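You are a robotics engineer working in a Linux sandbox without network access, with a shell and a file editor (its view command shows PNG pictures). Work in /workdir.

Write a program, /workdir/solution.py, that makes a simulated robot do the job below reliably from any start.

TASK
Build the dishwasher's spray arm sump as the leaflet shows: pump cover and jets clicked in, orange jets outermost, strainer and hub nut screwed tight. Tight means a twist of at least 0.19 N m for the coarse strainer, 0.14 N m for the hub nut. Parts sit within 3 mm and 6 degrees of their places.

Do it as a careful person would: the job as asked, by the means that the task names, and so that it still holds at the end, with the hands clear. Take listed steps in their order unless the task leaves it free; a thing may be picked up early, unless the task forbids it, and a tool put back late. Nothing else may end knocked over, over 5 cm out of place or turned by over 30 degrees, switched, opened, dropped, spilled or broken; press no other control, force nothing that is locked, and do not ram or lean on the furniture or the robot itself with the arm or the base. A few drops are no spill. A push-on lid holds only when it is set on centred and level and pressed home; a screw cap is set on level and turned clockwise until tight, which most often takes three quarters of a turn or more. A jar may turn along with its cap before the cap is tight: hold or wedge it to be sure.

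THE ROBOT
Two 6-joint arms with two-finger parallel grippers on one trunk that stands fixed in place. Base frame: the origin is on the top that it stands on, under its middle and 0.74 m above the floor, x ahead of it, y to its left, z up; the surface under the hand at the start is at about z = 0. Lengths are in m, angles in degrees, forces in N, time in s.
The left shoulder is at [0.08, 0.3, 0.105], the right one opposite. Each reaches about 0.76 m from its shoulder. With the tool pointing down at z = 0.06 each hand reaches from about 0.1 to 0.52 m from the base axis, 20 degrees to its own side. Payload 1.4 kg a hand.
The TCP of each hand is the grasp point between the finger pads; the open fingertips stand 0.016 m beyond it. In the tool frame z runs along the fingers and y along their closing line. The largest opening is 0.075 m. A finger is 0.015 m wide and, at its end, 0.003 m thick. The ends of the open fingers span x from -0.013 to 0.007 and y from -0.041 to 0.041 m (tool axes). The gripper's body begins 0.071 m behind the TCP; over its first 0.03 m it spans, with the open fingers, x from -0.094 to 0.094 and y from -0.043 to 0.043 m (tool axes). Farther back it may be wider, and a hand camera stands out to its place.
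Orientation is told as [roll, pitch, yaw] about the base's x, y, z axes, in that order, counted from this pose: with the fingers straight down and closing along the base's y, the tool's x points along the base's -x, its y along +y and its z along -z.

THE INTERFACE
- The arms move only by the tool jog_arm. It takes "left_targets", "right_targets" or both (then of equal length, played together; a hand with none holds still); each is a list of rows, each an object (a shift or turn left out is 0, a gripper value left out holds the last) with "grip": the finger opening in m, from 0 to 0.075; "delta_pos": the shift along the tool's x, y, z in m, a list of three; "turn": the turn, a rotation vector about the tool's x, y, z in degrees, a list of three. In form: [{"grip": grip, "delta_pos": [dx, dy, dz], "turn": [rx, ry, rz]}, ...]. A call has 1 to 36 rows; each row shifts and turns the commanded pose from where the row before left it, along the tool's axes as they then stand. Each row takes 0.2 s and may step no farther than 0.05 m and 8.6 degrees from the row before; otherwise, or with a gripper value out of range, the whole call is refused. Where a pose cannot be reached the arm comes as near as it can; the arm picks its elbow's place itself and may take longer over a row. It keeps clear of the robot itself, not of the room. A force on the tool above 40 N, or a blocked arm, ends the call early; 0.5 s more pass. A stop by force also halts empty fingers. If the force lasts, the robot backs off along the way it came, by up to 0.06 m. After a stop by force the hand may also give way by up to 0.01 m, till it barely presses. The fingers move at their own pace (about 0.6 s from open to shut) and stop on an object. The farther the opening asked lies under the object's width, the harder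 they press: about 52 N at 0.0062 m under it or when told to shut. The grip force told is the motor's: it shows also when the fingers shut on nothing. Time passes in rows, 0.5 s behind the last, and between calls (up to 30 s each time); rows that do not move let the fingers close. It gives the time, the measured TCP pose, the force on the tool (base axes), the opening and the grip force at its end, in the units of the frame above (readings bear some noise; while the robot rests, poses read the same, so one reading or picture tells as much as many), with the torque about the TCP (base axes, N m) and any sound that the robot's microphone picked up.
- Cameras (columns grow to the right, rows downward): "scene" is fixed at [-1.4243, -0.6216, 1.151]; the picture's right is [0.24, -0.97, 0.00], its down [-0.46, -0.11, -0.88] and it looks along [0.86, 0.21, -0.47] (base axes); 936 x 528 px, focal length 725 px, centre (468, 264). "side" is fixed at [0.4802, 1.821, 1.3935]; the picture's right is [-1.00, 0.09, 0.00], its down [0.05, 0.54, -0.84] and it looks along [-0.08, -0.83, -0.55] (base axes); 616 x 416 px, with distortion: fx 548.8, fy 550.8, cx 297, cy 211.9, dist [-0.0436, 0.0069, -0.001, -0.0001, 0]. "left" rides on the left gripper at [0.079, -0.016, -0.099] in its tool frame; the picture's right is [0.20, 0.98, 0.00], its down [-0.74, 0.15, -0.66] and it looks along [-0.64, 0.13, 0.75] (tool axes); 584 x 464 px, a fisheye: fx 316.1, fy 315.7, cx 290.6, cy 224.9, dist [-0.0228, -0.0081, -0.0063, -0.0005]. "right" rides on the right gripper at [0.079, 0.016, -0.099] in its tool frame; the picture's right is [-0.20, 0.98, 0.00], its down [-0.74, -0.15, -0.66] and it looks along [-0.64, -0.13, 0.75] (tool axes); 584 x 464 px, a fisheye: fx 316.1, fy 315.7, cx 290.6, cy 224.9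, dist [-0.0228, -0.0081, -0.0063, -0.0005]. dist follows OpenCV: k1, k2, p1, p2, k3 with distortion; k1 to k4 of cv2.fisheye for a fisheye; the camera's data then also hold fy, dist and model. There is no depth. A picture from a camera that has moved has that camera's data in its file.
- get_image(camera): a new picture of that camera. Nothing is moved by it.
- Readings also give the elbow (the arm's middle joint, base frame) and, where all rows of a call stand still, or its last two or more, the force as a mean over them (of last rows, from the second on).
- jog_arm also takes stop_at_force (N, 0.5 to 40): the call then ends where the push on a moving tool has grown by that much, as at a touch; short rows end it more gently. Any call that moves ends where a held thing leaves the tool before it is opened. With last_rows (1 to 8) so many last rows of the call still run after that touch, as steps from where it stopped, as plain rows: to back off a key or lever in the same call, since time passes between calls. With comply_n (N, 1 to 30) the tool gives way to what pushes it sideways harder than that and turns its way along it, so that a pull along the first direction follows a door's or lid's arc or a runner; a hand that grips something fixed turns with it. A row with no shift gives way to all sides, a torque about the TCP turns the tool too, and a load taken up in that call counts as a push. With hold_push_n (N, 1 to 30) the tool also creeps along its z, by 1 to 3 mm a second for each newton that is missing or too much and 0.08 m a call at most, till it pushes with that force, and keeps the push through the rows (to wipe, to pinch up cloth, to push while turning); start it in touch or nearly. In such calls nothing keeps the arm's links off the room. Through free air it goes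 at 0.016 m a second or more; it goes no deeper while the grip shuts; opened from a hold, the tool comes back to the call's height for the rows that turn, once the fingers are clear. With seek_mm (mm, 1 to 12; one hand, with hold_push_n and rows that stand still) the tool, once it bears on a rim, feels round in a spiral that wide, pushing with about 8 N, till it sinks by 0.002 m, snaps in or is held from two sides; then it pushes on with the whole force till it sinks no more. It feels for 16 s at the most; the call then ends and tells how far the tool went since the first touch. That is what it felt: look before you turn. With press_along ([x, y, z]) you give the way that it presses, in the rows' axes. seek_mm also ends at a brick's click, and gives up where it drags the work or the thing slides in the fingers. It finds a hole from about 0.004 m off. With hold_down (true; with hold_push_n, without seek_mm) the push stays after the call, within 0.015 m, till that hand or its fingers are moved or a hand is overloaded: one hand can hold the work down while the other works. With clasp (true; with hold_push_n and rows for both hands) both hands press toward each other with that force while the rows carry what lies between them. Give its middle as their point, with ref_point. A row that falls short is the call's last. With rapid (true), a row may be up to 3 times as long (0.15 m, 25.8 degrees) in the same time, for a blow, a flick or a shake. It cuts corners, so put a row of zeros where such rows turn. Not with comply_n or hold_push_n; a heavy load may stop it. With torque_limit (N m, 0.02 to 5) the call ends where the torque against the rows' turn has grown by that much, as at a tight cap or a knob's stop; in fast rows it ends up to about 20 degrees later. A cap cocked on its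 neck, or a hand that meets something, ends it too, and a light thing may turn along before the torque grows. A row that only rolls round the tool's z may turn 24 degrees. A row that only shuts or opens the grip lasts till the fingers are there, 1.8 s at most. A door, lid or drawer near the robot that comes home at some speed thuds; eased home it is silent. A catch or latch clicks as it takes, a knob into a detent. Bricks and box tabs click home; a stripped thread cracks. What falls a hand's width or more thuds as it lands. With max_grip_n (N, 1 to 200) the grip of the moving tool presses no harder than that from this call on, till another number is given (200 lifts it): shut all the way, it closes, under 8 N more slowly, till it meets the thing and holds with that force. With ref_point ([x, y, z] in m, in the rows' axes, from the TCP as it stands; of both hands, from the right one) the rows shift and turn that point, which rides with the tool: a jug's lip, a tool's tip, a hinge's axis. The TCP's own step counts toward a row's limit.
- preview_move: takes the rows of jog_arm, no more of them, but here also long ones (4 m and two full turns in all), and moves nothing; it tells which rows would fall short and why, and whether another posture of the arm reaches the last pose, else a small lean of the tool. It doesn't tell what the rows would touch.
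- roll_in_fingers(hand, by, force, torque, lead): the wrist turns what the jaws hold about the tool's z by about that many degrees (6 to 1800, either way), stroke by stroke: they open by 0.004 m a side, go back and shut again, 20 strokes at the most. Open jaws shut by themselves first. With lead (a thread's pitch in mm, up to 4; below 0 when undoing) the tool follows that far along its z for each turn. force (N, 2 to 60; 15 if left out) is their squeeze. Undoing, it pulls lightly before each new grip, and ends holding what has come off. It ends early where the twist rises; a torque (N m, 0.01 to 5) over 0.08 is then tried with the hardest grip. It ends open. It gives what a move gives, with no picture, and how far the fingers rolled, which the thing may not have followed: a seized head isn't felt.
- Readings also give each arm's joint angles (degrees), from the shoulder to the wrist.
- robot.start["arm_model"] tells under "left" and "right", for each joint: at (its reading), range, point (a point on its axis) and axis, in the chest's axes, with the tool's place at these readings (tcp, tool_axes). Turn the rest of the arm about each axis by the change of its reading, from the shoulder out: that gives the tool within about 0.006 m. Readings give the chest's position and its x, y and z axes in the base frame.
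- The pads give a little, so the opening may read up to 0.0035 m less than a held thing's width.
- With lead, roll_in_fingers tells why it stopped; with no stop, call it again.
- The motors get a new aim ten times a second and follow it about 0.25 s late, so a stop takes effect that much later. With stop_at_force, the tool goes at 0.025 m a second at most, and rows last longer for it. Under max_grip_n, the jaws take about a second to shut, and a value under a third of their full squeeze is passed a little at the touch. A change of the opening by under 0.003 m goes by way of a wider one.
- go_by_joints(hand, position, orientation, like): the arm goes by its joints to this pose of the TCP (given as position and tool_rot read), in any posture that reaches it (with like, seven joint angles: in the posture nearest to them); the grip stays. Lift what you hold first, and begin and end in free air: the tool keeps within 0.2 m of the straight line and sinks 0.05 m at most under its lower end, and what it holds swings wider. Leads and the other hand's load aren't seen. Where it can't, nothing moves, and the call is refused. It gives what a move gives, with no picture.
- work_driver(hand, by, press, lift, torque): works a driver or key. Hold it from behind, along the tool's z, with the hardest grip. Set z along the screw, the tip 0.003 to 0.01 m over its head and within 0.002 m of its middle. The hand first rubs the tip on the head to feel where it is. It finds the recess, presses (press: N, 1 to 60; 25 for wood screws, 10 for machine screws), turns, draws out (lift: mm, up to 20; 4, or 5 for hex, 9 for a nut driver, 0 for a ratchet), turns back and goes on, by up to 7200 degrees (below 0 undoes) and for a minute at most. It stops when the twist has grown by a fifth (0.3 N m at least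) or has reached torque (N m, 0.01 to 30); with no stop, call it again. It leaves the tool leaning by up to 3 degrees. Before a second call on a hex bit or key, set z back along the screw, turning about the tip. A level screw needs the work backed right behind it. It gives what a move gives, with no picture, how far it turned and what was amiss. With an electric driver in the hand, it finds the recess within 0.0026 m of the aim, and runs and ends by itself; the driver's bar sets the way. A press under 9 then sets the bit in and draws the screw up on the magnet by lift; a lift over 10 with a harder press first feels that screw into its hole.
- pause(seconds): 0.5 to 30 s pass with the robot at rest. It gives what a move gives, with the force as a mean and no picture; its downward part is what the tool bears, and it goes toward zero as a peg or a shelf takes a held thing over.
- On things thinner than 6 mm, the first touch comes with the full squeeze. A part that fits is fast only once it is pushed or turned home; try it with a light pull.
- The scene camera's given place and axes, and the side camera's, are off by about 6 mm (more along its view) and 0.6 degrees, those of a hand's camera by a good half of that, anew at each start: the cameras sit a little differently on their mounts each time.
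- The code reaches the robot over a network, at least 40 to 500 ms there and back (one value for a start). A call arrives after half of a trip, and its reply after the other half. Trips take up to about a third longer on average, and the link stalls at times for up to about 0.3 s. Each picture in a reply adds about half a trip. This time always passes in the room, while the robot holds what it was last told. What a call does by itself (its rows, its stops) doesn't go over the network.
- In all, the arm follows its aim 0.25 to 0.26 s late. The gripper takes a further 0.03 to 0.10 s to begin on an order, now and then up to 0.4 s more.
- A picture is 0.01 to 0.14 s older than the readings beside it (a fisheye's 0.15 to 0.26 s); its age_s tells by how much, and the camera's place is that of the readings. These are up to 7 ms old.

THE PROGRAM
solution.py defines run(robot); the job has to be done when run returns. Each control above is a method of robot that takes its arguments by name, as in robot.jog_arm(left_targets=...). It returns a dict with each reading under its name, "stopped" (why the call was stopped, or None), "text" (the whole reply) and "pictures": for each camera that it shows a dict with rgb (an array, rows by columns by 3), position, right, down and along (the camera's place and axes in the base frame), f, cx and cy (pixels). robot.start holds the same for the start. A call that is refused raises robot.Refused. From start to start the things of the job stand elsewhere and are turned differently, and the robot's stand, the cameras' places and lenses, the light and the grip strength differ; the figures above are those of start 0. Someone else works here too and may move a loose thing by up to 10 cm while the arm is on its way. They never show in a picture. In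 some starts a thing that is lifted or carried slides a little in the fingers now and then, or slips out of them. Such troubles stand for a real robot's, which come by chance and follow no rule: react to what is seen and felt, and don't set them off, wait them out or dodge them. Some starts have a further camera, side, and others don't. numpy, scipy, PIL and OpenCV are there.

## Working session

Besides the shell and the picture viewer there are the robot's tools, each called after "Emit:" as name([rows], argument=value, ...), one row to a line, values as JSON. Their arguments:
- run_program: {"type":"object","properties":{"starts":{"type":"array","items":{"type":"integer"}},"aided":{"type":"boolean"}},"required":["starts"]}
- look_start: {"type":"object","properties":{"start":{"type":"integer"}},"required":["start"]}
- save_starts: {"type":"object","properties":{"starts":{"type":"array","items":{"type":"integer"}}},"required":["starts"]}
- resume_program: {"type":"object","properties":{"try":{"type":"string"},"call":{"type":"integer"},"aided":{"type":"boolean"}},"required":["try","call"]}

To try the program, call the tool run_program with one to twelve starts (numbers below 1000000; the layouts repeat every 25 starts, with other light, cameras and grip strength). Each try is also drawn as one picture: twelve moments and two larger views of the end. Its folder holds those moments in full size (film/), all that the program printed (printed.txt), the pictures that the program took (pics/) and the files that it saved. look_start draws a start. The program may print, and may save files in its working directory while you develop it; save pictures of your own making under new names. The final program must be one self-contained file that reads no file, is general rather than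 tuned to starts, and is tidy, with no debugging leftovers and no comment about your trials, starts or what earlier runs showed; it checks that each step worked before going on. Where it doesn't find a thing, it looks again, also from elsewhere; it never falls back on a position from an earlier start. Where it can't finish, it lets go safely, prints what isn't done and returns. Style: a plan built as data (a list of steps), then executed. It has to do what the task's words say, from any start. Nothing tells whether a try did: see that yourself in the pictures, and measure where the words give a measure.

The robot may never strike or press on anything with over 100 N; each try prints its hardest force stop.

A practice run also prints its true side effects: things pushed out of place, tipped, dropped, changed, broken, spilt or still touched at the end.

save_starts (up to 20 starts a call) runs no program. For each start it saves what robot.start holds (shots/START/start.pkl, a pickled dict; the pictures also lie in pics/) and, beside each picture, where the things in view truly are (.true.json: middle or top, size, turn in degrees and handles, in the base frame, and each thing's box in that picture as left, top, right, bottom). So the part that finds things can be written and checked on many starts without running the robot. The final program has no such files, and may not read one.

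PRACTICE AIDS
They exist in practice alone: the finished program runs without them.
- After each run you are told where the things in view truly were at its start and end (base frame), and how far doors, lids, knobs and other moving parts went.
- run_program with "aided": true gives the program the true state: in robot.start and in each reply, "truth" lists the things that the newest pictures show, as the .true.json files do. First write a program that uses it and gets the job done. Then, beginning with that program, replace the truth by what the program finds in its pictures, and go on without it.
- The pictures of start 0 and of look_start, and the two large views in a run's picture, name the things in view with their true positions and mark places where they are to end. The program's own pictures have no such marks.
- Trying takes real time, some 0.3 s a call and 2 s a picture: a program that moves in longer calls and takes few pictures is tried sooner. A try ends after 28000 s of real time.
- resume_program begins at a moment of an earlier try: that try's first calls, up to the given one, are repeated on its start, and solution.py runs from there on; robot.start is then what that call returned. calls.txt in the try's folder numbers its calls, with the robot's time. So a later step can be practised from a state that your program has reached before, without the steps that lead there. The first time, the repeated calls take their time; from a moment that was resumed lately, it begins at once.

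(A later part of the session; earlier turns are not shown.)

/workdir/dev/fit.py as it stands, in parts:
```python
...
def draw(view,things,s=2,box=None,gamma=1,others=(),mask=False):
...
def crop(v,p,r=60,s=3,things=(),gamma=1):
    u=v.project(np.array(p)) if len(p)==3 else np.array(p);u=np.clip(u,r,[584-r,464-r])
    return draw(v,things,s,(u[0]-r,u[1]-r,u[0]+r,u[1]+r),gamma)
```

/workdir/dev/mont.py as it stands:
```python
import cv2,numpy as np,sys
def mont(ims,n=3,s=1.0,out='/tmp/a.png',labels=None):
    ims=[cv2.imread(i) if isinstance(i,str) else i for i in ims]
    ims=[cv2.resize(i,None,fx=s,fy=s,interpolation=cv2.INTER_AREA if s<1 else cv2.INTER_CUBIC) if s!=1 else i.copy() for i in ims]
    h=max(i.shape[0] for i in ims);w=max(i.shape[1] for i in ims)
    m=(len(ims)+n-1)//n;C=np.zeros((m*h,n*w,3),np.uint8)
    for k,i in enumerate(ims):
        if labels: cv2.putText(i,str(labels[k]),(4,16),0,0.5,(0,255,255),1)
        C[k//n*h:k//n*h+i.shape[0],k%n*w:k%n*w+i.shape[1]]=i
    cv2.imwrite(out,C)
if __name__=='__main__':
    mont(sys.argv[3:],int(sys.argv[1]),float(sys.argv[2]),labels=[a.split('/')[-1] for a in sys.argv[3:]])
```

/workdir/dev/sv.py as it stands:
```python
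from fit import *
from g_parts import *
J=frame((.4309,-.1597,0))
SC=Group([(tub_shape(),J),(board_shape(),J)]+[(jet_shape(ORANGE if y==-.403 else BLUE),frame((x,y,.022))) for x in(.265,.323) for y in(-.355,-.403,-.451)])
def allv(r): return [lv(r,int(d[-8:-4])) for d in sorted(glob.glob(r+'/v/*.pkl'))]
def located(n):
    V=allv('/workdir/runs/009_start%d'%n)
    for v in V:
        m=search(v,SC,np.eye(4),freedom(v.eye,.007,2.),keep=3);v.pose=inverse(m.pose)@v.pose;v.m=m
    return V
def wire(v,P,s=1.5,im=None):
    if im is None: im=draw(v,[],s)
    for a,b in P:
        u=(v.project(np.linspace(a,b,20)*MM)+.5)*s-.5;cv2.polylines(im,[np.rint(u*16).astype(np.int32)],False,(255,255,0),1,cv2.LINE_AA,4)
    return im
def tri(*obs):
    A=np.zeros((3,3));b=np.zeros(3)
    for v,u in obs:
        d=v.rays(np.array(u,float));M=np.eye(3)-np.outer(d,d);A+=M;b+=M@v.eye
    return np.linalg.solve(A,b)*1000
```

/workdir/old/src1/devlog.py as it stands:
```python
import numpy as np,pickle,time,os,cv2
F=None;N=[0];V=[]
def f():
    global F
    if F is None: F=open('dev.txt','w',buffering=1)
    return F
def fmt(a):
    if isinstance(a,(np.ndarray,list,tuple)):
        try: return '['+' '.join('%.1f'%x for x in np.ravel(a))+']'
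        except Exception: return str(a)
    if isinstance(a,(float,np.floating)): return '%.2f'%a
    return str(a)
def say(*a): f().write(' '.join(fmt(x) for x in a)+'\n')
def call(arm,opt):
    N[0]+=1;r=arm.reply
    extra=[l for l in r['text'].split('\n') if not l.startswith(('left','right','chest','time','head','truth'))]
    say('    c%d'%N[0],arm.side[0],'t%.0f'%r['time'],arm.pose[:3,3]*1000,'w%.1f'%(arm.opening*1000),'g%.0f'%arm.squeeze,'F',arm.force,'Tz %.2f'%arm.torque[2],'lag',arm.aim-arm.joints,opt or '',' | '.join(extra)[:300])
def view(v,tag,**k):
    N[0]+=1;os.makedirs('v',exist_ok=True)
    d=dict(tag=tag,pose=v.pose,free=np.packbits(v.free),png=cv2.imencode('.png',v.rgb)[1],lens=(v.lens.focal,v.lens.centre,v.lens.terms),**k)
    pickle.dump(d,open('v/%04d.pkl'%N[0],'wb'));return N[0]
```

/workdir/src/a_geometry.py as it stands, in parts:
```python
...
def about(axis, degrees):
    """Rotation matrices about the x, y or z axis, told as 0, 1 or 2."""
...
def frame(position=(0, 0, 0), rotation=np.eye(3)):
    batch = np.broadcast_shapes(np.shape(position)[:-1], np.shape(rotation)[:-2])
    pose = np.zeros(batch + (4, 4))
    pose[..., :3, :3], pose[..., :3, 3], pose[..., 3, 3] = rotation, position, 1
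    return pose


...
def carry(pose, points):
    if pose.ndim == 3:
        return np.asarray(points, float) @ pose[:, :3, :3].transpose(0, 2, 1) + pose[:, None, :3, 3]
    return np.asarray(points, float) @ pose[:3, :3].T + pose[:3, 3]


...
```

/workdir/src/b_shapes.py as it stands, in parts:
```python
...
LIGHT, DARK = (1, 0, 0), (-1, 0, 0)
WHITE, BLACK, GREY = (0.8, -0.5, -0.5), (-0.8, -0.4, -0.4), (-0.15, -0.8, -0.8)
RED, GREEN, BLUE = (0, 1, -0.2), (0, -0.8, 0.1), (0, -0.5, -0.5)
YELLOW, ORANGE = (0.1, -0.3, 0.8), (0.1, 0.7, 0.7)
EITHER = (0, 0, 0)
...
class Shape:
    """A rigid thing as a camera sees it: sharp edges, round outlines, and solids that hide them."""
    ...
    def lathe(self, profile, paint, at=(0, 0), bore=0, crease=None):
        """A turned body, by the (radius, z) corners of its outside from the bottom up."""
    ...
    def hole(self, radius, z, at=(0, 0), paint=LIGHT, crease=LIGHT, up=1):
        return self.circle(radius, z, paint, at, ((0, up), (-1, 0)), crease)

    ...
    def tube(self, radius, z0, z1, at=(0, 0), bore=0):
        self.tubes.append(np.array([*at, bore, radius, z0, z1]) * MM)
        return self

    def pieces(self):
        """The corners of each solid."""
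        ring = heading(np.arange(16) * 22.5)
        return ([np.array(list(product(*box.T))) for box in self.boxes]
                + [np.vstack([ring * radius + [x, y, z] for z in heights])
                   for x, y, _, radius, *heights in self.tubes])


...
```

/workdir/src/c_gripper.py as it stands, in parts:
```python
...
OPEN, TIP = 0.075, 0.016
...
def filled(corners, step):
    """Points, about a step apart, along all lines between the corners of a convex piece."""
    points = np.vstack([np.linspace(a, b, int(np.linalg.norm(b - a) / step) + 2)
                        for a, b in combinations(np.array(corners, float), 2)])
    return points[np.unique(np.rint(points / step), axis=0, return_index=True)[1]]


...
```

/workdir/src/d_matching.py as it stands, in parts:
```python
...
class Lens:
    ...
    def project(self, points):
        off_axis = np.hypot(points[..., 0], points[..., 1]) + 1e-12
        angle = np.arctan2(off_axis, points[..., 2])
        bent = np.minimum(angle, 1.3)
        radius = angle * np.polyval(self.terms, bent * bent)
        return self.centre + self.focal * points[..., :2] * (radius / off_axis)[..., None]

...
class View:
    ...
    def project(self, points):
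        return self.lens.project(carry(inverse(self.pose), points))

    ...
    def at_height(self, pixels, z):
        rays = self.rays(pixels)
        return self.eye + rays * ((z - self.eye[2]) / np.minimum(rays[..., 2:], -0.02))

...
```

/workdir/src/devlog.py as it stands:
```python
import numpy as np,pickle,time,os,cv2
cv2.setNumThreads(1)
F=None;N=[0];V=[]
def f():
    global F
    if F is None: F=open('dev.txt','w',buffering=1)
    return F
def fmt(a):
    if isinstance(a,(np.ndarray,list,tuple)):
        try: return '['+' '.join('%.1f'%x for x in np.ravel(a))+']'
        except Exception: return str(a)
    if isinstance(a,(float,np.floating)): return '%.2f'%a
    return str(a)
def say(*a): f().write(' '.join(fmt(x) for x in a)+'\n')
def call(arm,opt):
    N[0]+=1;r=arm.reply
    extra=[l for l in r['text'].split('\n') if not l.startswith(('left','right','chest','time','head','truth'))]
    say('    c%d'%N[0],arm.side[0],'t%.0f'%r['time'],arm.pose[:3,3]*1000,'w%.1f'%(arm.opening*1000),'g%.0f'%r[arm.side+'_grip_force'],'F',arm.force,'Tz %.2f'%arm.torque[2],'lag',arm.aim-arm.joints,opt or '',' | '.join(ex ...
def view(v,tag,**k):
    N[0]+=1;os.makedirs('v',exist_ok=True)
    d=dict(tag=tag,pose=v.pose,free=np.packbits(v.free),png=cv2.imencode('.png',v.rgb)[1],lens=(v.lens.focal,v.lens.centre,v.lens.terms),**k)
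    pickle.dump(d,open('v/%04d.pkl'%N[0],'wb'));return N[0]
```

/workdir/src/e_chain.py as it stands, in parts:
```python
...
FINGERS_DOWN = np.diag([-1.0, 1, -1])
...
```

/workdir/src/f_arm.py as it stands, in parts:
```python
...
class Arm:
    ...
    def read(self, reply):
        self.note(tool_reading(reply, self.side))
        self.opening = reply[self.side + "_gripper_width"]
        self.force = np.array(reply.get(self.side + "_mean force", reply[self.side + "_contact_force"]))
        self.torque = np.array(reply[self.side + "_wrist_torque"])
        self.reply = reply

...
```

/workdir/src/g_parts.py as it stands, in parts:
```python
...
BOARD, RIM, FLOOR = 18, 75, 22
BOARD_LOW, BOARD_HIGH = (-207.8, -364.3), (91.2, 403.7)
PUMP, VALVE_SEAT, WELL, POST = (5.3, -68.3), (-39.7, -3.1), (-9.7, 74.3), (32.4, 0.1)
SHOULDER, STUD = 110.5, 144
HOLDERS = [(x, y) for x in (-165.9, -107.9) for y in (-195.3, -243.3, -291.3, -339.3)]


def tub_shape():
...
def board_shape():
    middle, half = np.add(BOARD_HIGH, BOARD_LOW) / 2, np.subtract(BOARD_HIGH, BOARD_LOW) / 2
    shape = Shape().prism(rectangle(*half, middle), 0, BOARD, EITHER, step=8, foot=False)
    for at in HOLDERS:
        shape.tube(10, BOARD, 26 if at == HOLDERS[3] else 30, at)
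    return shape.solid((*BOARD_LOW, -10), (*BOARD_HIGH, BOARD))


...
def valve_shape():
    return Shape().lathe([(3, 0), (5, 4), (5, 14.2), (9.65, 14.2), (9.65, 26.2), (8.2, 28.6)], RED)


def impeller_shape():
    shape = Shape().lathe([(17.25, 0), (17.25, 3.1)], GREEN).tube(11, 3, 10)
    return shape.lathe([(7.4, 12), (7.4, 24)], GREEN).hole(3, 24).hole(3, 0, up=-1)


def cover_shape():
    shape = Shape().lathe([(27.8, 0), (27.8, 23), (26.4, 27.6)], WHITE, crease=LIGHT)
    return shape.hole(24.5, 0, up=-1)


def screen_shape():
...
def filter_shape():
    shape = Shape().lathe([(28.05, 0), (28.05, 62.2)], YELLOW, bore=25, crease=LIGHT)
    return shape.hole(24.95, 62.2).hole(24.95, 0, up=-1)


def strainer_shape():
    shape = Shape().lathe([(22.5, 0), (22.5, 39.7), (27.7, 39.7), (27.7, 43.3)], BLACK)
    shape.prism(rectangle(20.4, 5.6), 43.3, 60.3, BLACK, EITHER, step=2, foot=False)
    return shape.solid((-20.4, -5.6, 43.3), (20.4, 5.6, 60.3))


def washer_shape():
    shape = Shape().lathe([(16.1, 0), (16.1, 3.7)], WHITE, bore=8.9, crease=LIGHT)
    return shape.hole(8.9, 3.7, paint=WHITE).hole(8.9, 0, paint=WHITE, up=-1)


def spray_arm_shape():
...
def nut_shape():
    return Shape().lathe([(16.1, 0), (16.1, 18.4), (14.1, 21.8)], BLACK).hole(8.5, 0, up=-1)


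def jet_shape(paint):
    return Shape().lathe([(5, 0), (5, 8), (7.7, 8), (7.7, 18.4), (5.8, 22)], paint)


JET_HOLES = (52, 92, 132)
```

View /workdir/start0/pics/000_side.png

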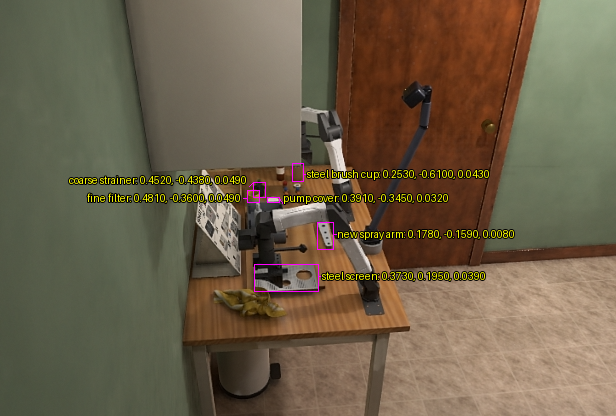

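View /workdir/start0/pics/000_scene.png

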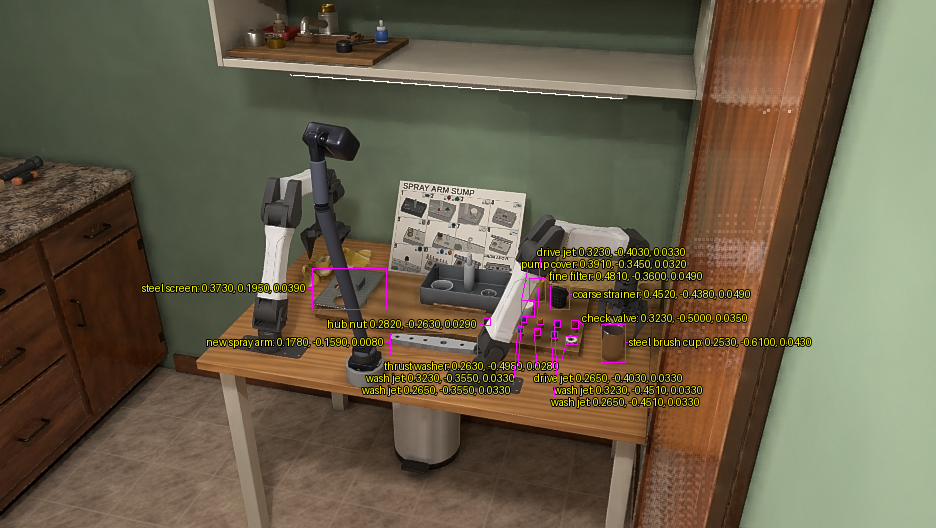

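```bash
cd /workdir && cat > /tmp/s1.py <<'E'
from sv import *
from mont import mont
import os
V=pickle.load(open('/tmp/v26.pkl','rb')) if os.path.exists('/tmp/v26.pkl') else located(26)
print(len(V),[ (round(v.m.support,2),int(v.m.count)) for v in V])
mont([draw(v,[],1.5) for v in V[1:5]],2)
E
dev/py /tmp/s1.py; cat shots/1/pics/000_scene.true.json | head -c 2500; ls runs/004*; cat runs/009_start26/printed.txt | head
```

```text
8 [(np.float64(0.88), 210), (np.float64(0.82), 333), (np.float64(0.82), 450), (np.float64(0.88), 648), (np.float64(0.87), 631), (np.float64(0.82), 321), (np.float64(0.36), 44), (np.float64(0.71), 452)]
{"time_s": 0.0, "things": [{"name": "pump impeller", "centre": [0.432, -0.427, 0.03], "size": [0.035, 0.035, 0.024], "yaw": 22.0, "tilt": 0, "foot_top_z": [0.018, 0.042], "box": [572, 156, 588, 172]}, {"name": "check valve", "centre": [0.323, -0.5, 0.035], "size": [0.02, 0.02, 0.029], "yaw": -90.0, "tilt": 0, "foot_top_z": [0.02, 0.049], "box": [631, 182, 643, 193]}, {"name": "steel screen", "centre": [0.373, 0.195, 0.039], "size": [0.238, 0.148, 0.025], "yaw": 0.0, "tilt": 0, "foot_top_z": [0.027, 0.052], "box": [256, 196, 342, 315]}, {"name": "fine filter", "centre": [0.481, -0.36, 0.049], "size": [0.056, 0.056, 0.062], "yaw": -90.0, "tilt": 0, "foot_top_z": [0.018, 0.08], "box": [532, 127, 562, 166]}, {"name": "thrust washer", "centre": [0.263, -0.498, 0.028], "size": [0.032, 0.032, 0.004], "yaw": -90.0, "tilt": 0, "foot_top_z": [0.026, 0.03], "box": [640, 207, 657, 220]}, {"name": "new spray arm", "centre": [0.273, -0.17, 0.026], "size": [0.3, 0.044, 0.016], "yaw": -90.0, "tilt": 0, "foot_top_z": [0.018, 0.035], "box": [416, 223, 568, 274]}, {"name": "pump cover", "centre": [0.188, -0.217, 0.014], "size": [0.055, 0.055, 0.028], "yaw": 115.0,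 "tilt": 0, "foot_top_z": [0.0, 0.028], "box": [516, 266, 547, 299]}, {"name": "coarse strainer", "centre": [0.492, -0.608, 0.026], "size": [0.056, 0.056, 0.061], "yaw": 156.0, "tilt": 83, "foot_top_z": [-0.01, 0.063], "box": [623, 118, 655, 146]}, {"name": "hub nut", "centre": [0.165, -0.515, 0.011], "size": [0.032, 0.032, 0.022], "yaw": 80.0, "tilt": 180, "foot_top_z": [0.0, 0.022]}, {"name": "drive jet", "centre": [0.265, -0.403, 0.033], "size": [0.016, 0.016, 0.022], "yaw": -90.0, "tilt": 0, "foot_top_z": [0.022, 0.044], "box": [602, 216, 612, 226]}, {"name": "wash jet", "centre": [0.323, -0.355, 0.033], "size": [0.016, 0.016, 0.022], "yaw": -90.0, "tilt": 0, "foot_top_z": [0.022, 0.044], "box": [568, 200, 577, 209]}, {"name": "wash jet", "centre": [0.323, -0.451, 0.033], "size": [0.016, 0.016, 0.022], "yaw": -90.0, "tilt": 0, "foot_top_z": [0.022, 0.044], "box": [610, 189, 620, 199]}, {"name": "wash jet", "centre": [0.265, -0.355, 0.033], "size": [0.016, 0.016, 0.022], "yaw": -90.0, "tilt": 0, "foot_top_z": [0.022, 0.044], "box": [580, 221, 589, 231]}, {"name": "wash jet", "centre": [0.265, -0.451, 0.033], "size": [0.016, 0.016, 0.022], "yaw": -90.0, "tilt": 0, "foot_top_z": [0.022, 0.044], "box": [624, 211, 634, 220]}, {"name": "drive jet", "centre": [0.323, -0.403, 0.033], "size": [0.016, 0.016, 0.022], "yaw"calls.txt
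film
film.png
log.pkl
pics
printed.txt
solution.py
```

View /tmp/a.png

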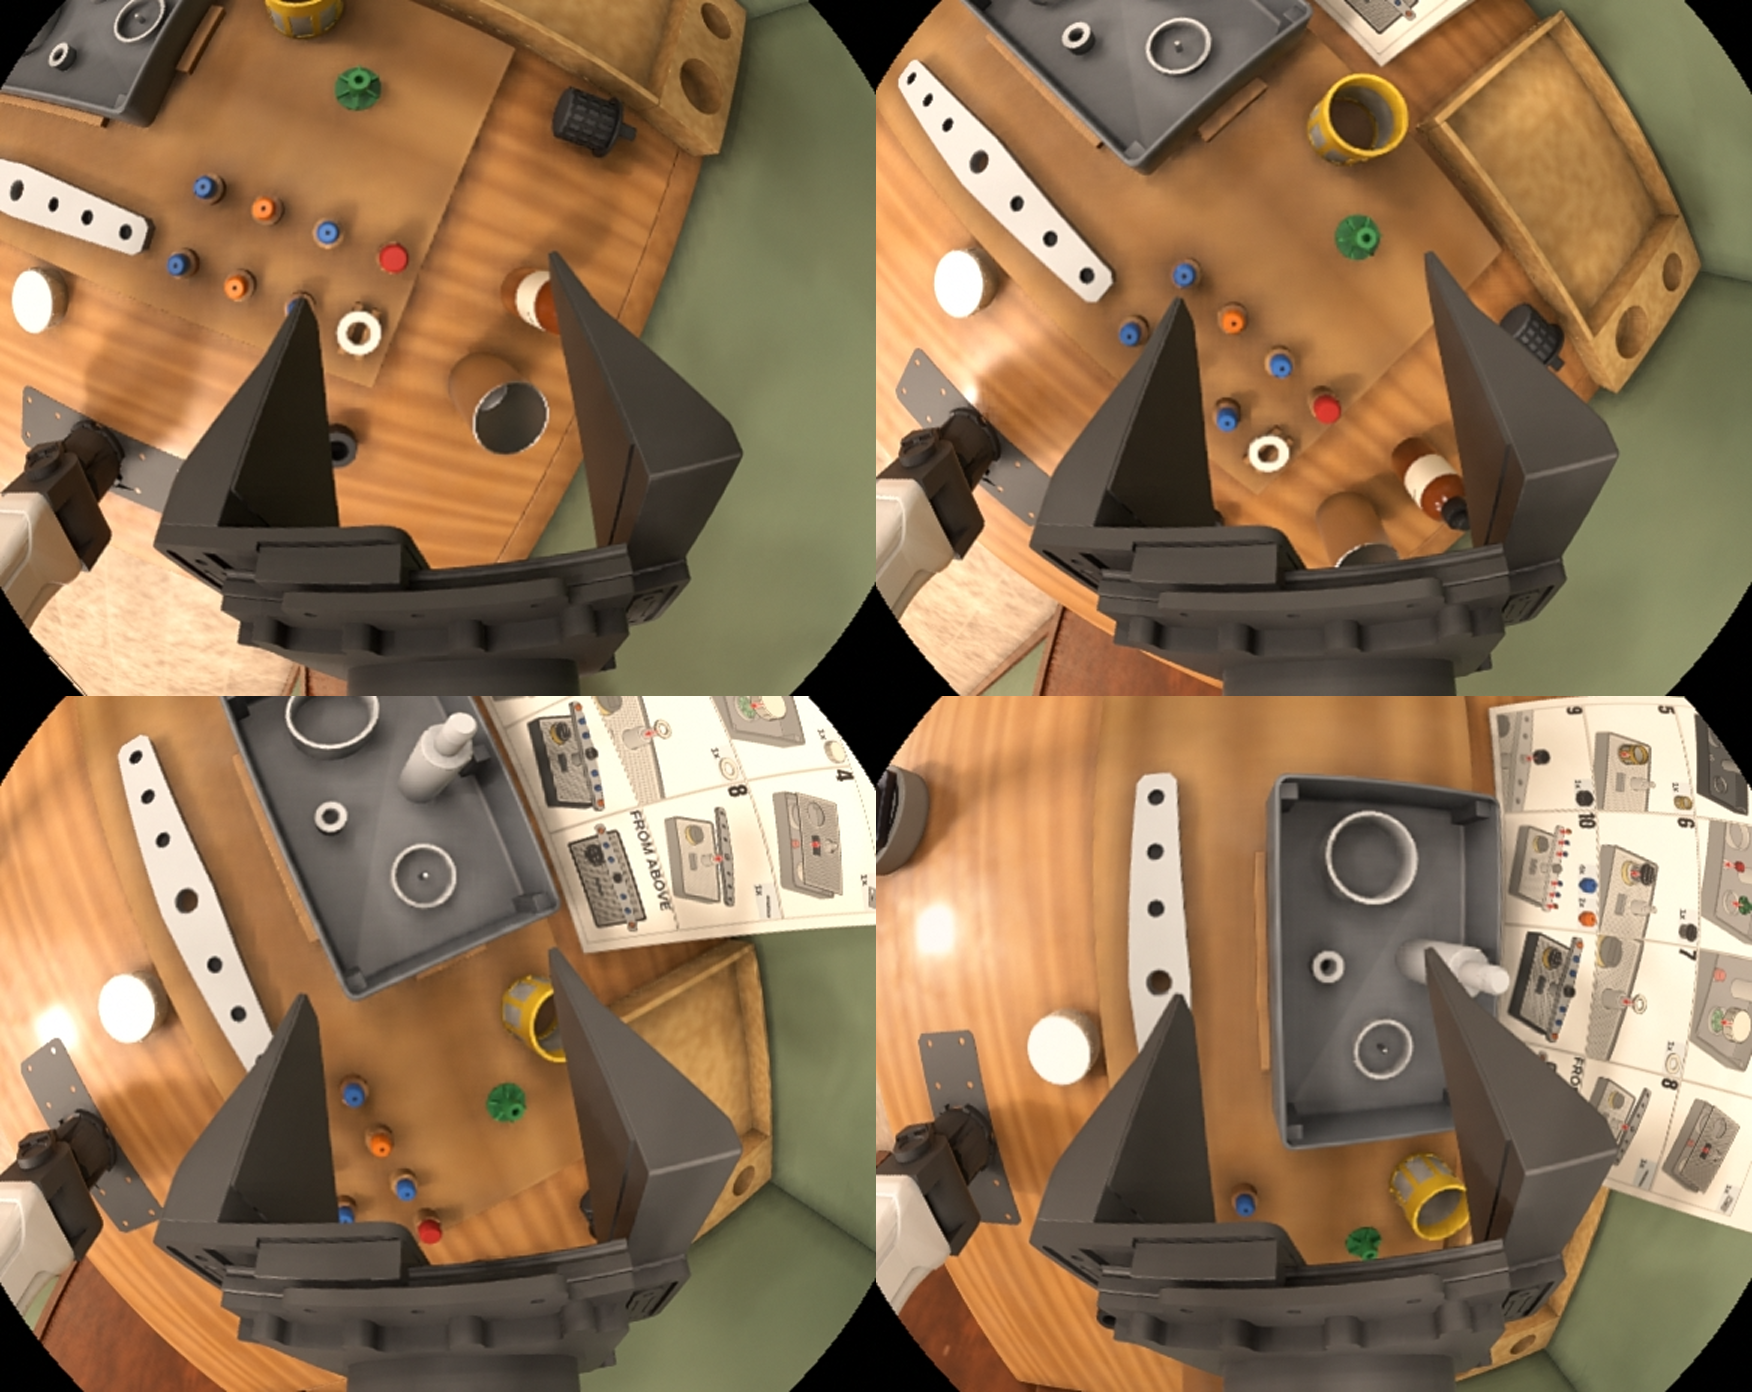

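```bash
cd /workdir && cat > /tmp/s1.py <<'E'
from sv import *
from mont import mont
V=pickle.load(open('/tmp/v26.pkl','rb'))
def p(x,y): return (np.array([x,y])+.5)/1.5-.5
np.set_printoptions(precision=0,suppress=True)
print('tray far left',tri((V[2],p(687,12)),(V[3],p(752,245))))
print('tray near right',tri((V[1],p(700,153)),(V[2],p(724,390))))
print('tray far right',tri((V[1],p(746,10)),(V[2],p(824,265)),(V[3],p(772,478))))
print('tray near left at z30',V[2].at_height(p(546,125),.03)*1000,V[2].at_height(p(546,125),.02)*1000)
print('leaflet br',tri((V[2],p(506,63)),(V[3],p(584,255))))
print('leaflet bl',V[4].at_height(p(614,11),0.003)*1000)
print('bottle base',tri((V[2],p(536,460)),(V[1],p(524,293))))
for z in(.09,.1,.11,.12,.13):print(z,V[2].at_height(p(584,517),z)*1000)
print('cup top',V[1].at_height(p(510,417),.085)*1000)
# leaflet cross lines
print('corner of cells 4/8',tri((V[3],p(757,93)),(V[4],p(845-0,375))))
print([v.eye*1000 for v in V])
mont([draw(v,[],1.5) for v in [V[0],V[5],V[6],V[7]]],2)
E
dev/py /tmp/s1.py
```

```text
tray far left [ 758. -402.   25.]
tray near right [ 523. -712.   37.]
tray far right [ 753. -739.   32.]
tray near left at z30 [ 530. -397.   30.] [ 535. -398.   20.]
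leaflet br [ 553. -339.    5.]
leaflet bl [558.  83.   3.]
bottle base [ 337. -612.   12.]
0.09 [ 336. -633.   90.]
0.1 [ 337. -622.  100.]
0.11 [ 338. -612.  110.]
0.12 [ 339. -602.  120.]
0.13 [ 340. -592.  130.]
cup top [ 254. -609.   85.]
corner of cells 4/8 [ 659. -230.  178.]
[array([ 249., -548.,  362.]), array([ 328., -462.,  368.]), array([ 365., -352.,  368.]), array([ 361., -235.,  373.]), array([ 317., -126.,  364.]), array([226., -39., 368.]), array([322., 147., 360.]), array([248.,  64., 360.])]
```

View /tmp/a.png

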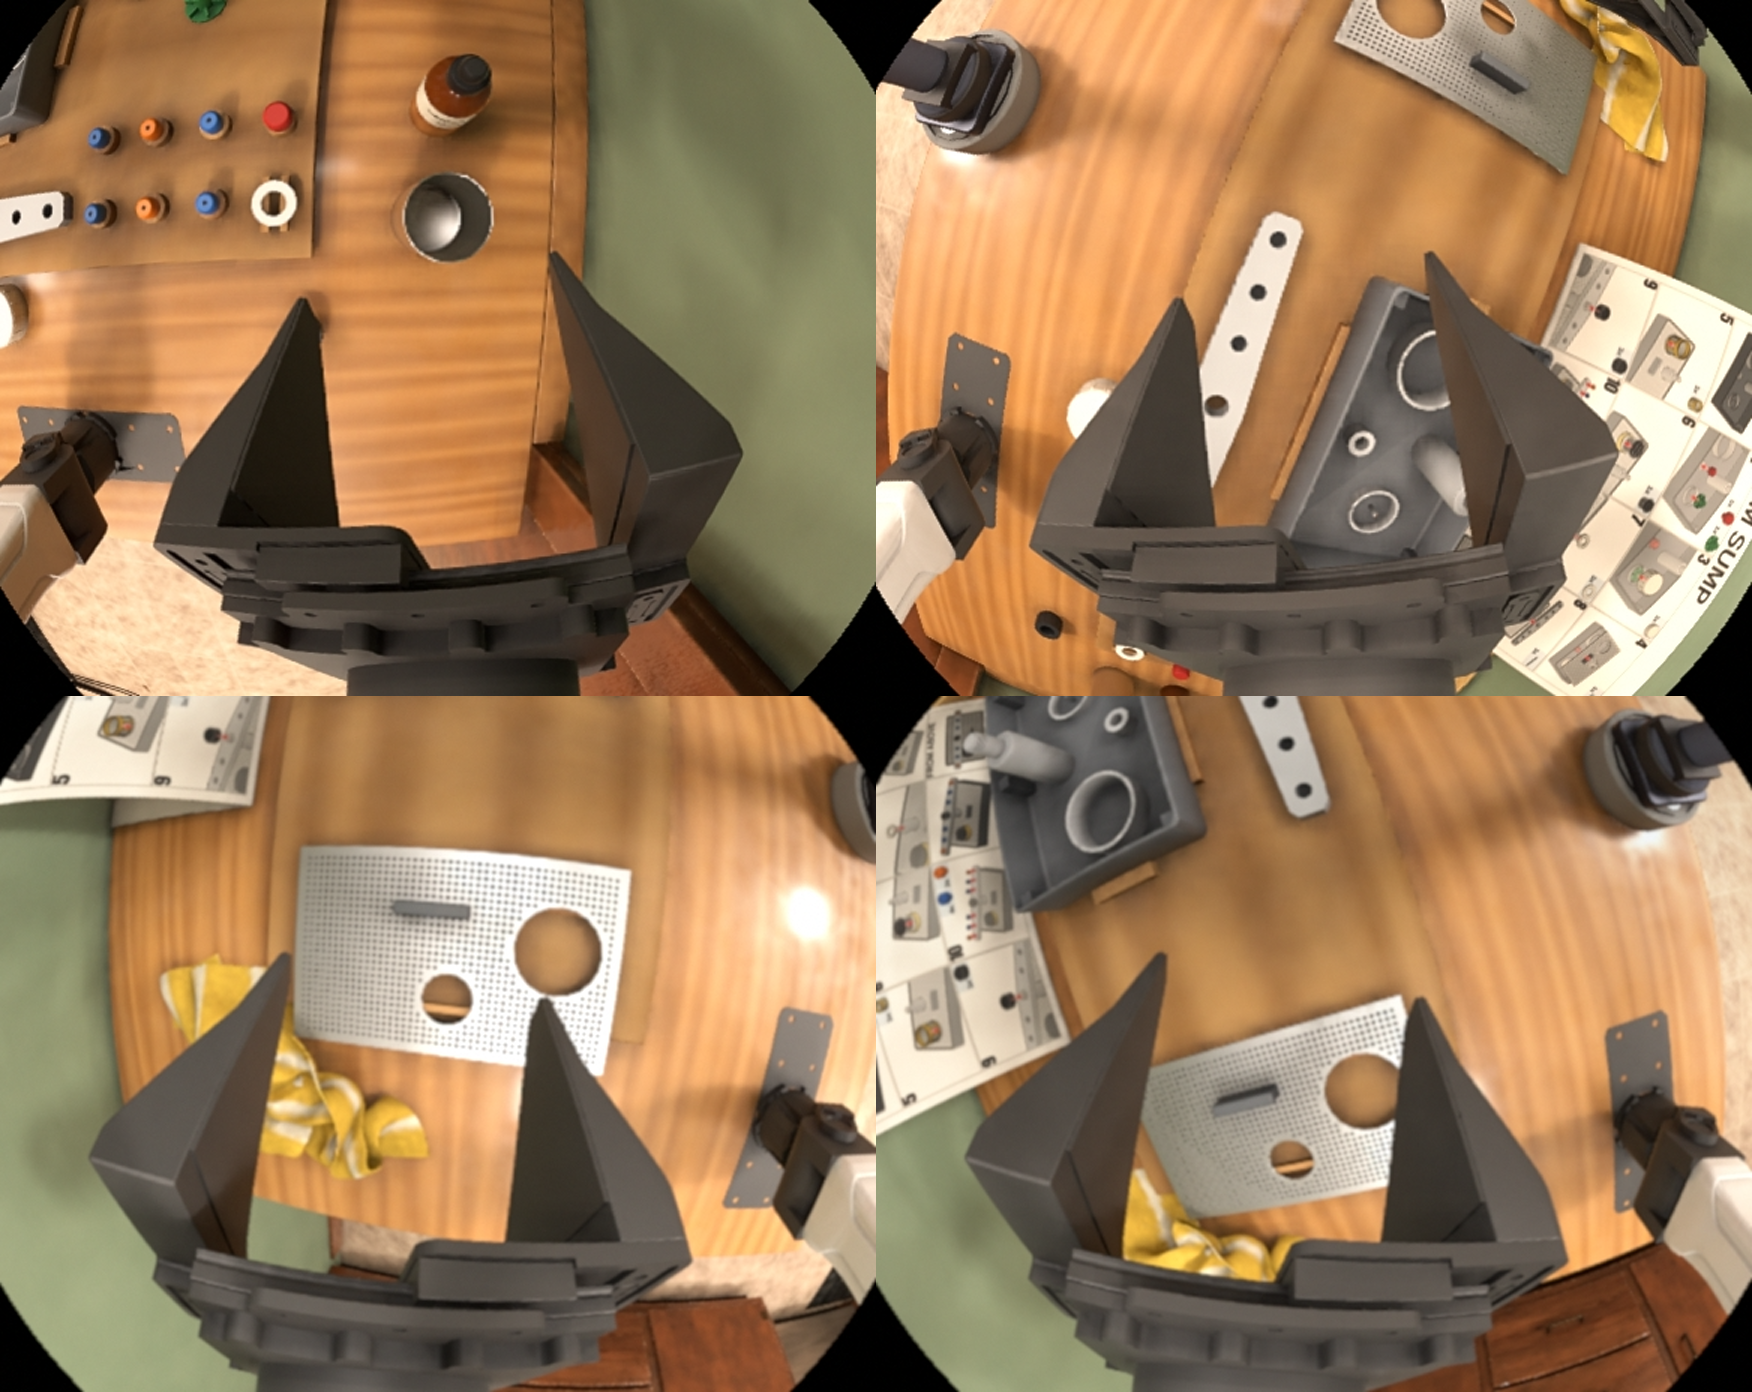

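```bash
cd /workdir
cat > /tmp/s1.py <<'E'
from sv import *
from mont import mont
ims=[]
for n in (26,29):
    V=pickle.load(open('/tmp/v26.pkl','rb')) if n==26 else located(n)
    for v in V[:3]:
        ims.append(crop(v,(.263,-.498,.028),30,6))
    if n==26:
        v=V[0];u=v.project(np.array((.263,-.498,.028)));print(u)
        for p in [(263+22,-498,26),(263,-498+22,26)]: print(v.project(np.array(p)*MM)-u)
mont(ims,3)
E
dev/py /tmp/s1.py; grep -n "TRUTH\|heard" runs/007*/dev.txt | cut -c1-260
```

```text
[182.4 135.3]
[  0.9 -20.4]
[-19.8   0.8]
67:TRUTH [('check valve', [0.391, -0.164, 0.045], 1, 38.0)]
73:TRUTH [('check valve', [0.391, -0.164, 0.045], 0, 38.0)]
145:TRUTH [('pump impeller', [0.435, -0.228, 0.038], 0, -38.0)]
151:TRUTH [('pump impeller', [0.435, -0.228, 0.038], 0, -38.0)]
218:    c181 r t230 [435.8 -226.8 59.3] w54.4 g24 F [1.1 -0.5 6.0] Tz 0.05 lag [0.3 2.2 1.5 -1.9 1.3 0.6]  heard: snap
231:TRUTH [('pump cover', [0.436, -0.228, 0.042], 1, -64.0)]
237:TRUTH [('pump cover', [0.436, -0.228, 0.043], 0, -64.0)]
```

View /tmp/a.png

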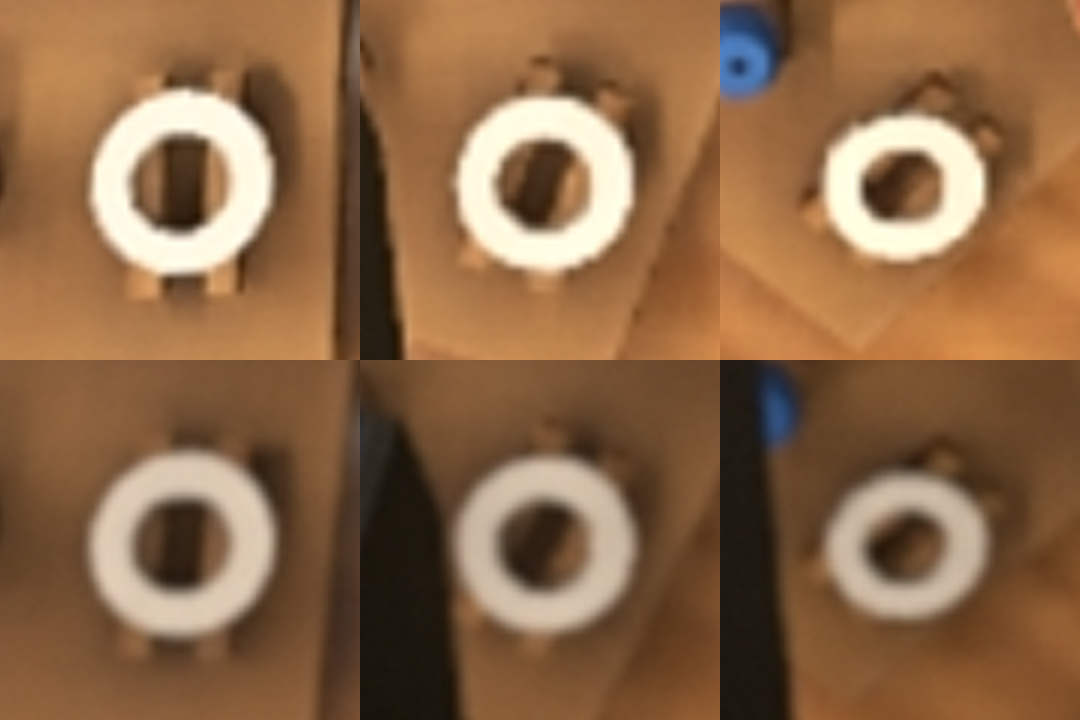

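```bash
cd /workdir && python - <<'E'
import re
s=open('src/g_parts.py').read()
s=s.replace('''HOLDERS = [(x, y) for x in (-165.9, -107.9) for y in (-195.3, -243.3, -291.3, -339.3)]
''','''JET_HOLDERS = [(x, y) for x in (-165.9, -107.9) for y in (-195.3, -243.3, -291.3)]
JET_HOLES = (52, 92, 132)
''')
s=s.replace('''    for at in HOLDERS:
        shape.tube(10, BOARD, 26 if at == HOLDERS[3] else 30, at)
    return shape.solid((*BOARD_LOW, -10), (*BOARD_HIGH, BOARD))
''','''    for at in JET_HOLDERS:
        shape.tube(10, BOARD, 30, at)
    shape.tube(10, BOARD, 33, (-107.9, -340)).solid((-188, -348, BOARD), (-148, -328, 26))
    return shape.solid((*BOARD_LOW, -10), (*BOARD_HIGH, BOARD))


def behind_board_shape():
    """The space behind the board is left to the leaflet and the tray."""
    shape = Shape().solid((BOARD_HIGH[0], -700, 0), (400, -225, 40))
    for level in range(9):
        shape.solid((117 + 12 * level, -195, 0), (400, 260, 30 * (level + 1)))
    return shape
''')
s=s.replace('''

JET_HOLES = (52, 92, 132)
''','''

def cup_shape():
    return Shape().lathe([(28, 0), (28, 85)], EITHER, bore=26.5).hole(26.5, 85)


def bottle_shape():
    shape = Shape().lathe([(21, 0), (21, 68), (10, 88)], DARK)
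    return shape.lathe([(11.5, 92), (11.5, 110)], BLACK)
''') if s.rstrip().endswith('132)') else s
open('src/g_parts.py','w').write(s)
E
tail -22 src/g_parts.py; head -12 src/g_parts.py
cat > src/i_kinds.py <<'E'
from g_parts import *  # DEV
from f_arm import *  # DEV


# ---------------------------------------------------------------- kinds of things, and the plan

ALL_ROUND, ANY_LEAN = range(0, 360, 15), range(-180, 180, 5)


@dataclass(eq=False)
class Pinch:
    """A place to hold a part by: the point between the pads, the width there, how far the
    fingertips pass it, and the yaws and leans of the hand that the part's own body allows."""
    centre: tuple
    width: float
    depth: float
    yaws: tuple = ALL_ROUND
    leans: range = ANY_LEAN

    def __post_init__(self):
        self.centre, self.width = np.array(self.centre) * MM, self.width * MM
        self.opening = min(OPEN, self.width + 0.014)
        self.yaw, self.lean = np.array(list(product(self.yaws, self.leans))).T
        turns = about(2, self.yaw) @ FINGERS_DOWN @ about(1, -self.lean)
        self.tools = frame(self.centre, turns) @ frame(Z * (self.depth * MM - TIP))


@dataclass(eq=False)
class Kind:
    """The period is the turn about its own axis after which it looks the same, 0 if it is round."""
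    name: str
    shape: Shape
    pinches: tuple = ()
    squeeze: float = 30
    period: float = 0

    def __post_init__(self):
        self.pieces = [np.vstack([piece, filled(piece, 0.012)]) for piece in self.shape.pieces()
                       if self.pinches]
        corners = np.vstack(self.shape.pieces())
        self.corners, self.height = corners, corners[:, 2].max()
        self.middle = Z * self.height / 2


@dataclass(eq=False)
class Thing:
    kind: Kind
    pose: np.ndarray
    placed: bool = False

    @property
    def solid(self):
        return self.kind.shape, self.pose

    @property
    def middle(self):
        return carry(self.pose, self.kind.middle)


TUB, JIG, BEHIND = Kind("tub", tub_shape()), Kind("board", board_shape()), Kind("back", behind_board_shape())
CUP, BOTTLE = Kind("cup", cup_shape()), Kind("bottle", bottle_shape())
VALVE = Kind("check valve", valve_shape(), [Pinch((0, 0, 22), 19.3, 3)], 20)
IMPELLER = Kind("impeller", impeller_shape(), [Pinch((0, 0, 19.5), 14, 3, leans=range(-60, 61, 5)),
                                               Pinch((0, 0, 2), 34.5, 3)], 20)
COVER = Kind("pump cover", cover_shape(), [Pinch((0, 0, 16), 55.2, 6)], 40)
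SCREEN = Kind("steel screen", screen_shape(), [
    Pinch((10, -31.3, 15), 42, 6, (90, 270), range(-35, 41, 5)),
    Pinch((10, -31.3, 15), 8.4, 6, (0, 180), range(-35, 41, 5))], 200, 360)
FILTER = Kind("fine filter", filter_shape(), [Pinch((0, 0, 55), 56.1, 4)])
STRAINER = Kind("coarse strainer", strainer_shape(), [
    Pinch((0, 0, 54), 11.2, 5, (0, 180), range(-45, 66, 5)),
    Pinch((0, 0, 54), 40.8, 5, (90, 270), range(-45, 66, 5)),
    Pinch((0, 0, 20), 45, 5, leans=[*range(-120, -64, 5), *range(65, 121, 5)])], 40, 180)
WASHER = Kind("thrust washer", washer_shape(), [Pinch((0, 0, 2), 32.2, 3)], 20)
SPRAY_ARM = Kind("spray arm", spray_arm_shape(), [Pinch((0, 0, 9.5), 44.2, 4, (0, 180), range(-40, 46, 5))],
                 200, 180)
NUT = Kind("hub nut", nut_shape(), [Pinch((0, 0, 12), 32.2, 4)], 30)
BLUE_JET, ORANGE_JET = (Kind(name, jet_shape(paint), [Pinch((0, 0, 16), 15.4, 3)], 40)
                        for name, paint in (("blue jet", BLUE), ("orange jet", ORANGE)))


@dataclass
class Step:
    """What is done with a part, and where its foot belongs, in mm in the frame of the thing that
    it goes on. At each of the gates, heights over the seat, the hand stops and looks."""
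    action: str
    kind: Kind
    on: Kind
    seat: tuple
    gates: tuple = ()
    push: float = 6
    yaws: tuple = ALL_ROUND
    short: float = 2.5
    torque: float = 0


PLAN = [
    Step("insert", VALVE, TUB, (*VALVE_SEAT, 30.5), (26, 16)),
    Step("insert", IMPELLER, TUB, (*PUMP, 26), (27, 17)),
    Step("click", COVER, TUB, (*PUMP, 29), (30, 20), push=18),
    Step("insert", SCREEN, TUB, (0, 0, 68), (90, 50, 22, 11), yaws=(-90,), short=4),
    Step("insert", FILTER, TUB, (*WELL, 26), (58, 48, 29)),
    Step("screw", STRAINER, FILTER, (0, 0, 22), (54, 44), short=12, torque=0.19),
    Step("insert", WASHER, TUB, (*POST, SHOULDER), (48, 38), short=8),
    Step("insert", SPRAY_ARM, TUB, (*POST, SHOULDER + 4), (44, 34)),
    Step("align", SPRAY_ARM, TUB, (*POST, SHOULDER + 4), yaws=(90,)),
    Step("screw", NUT, TUB, (*POST, SHOULDER + 20.5), (27, 17), short=12, torque=0.14),
    *(Step("click", ORANGE_JET if hole == JET_HOLES[-1] else BLUE_JET, SPRAY_ARM, (side * hole, 0, 8.2),
           (22, 12), push=15) for hole in JET_HOLES for side in (1, -1)),
    Step("align", SPRAY_ARM, TUB, (*POST, SHOULDER + 4), yaws=(90,)),
]
E
```

```text
            shape.hole(5.4, 16.2, (side * x, 0))
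        for near in range(0, 150, 25):
            width, ends = 21 - near / 19, sorted([side * near, side * (near + 25)])
            shape.solid((ends[0], -width, 0), (ends[1], width, 16.2))
    return shape


def nut_shape():
    return Shape().lathe([(16.1, 0), (16.1, 18.4), (14.1, 21.8)], BLACK).hole(8.5, 0, up=-1)


def jet_shape(paint):
    return Shape().lathe([(5, 0), (5, 8), (7.7, 8), (7.7, 18.4), (5.8, 22)], paint)


def cup_shape():
    return Shape().lathe([(28, 0), (28, 85)], EITHER, bore=26.5).hole(26.5, 85)


def bottle_shape():
    shape = Shape().lathe([(21, 0), (21, 68), (10, 88)], DARK)
    return shape.lathe([(11.5, 92), (11.5, 110)], BLACK)
from b_shapes import *  # DEV


# ---------------------------------------------------------------- the sump and its parts

# The sump's frame has its origin on the table under the tub's middle, y along the board.
BOARD, RIM, FLOOR = 18, 75, 22
BOARD_LOW, BOARD_HIGH = (-207.8, -364.3), (91.2, 403.7)
PUMP, VALVE_SEAT, WELL, POST = (5.3, -68.3), (-39.7, -3.1), (-9.7, 74.3), (32.4, 0.1)
SHOULDER, STUD = 110.5, 144
JET_HOLDERS = [(x, y) for x in (-165.9, -107.9) for y in (-195.3, -243.3, -291.3)]
JET_HOLES = (52, 92, 132)
```

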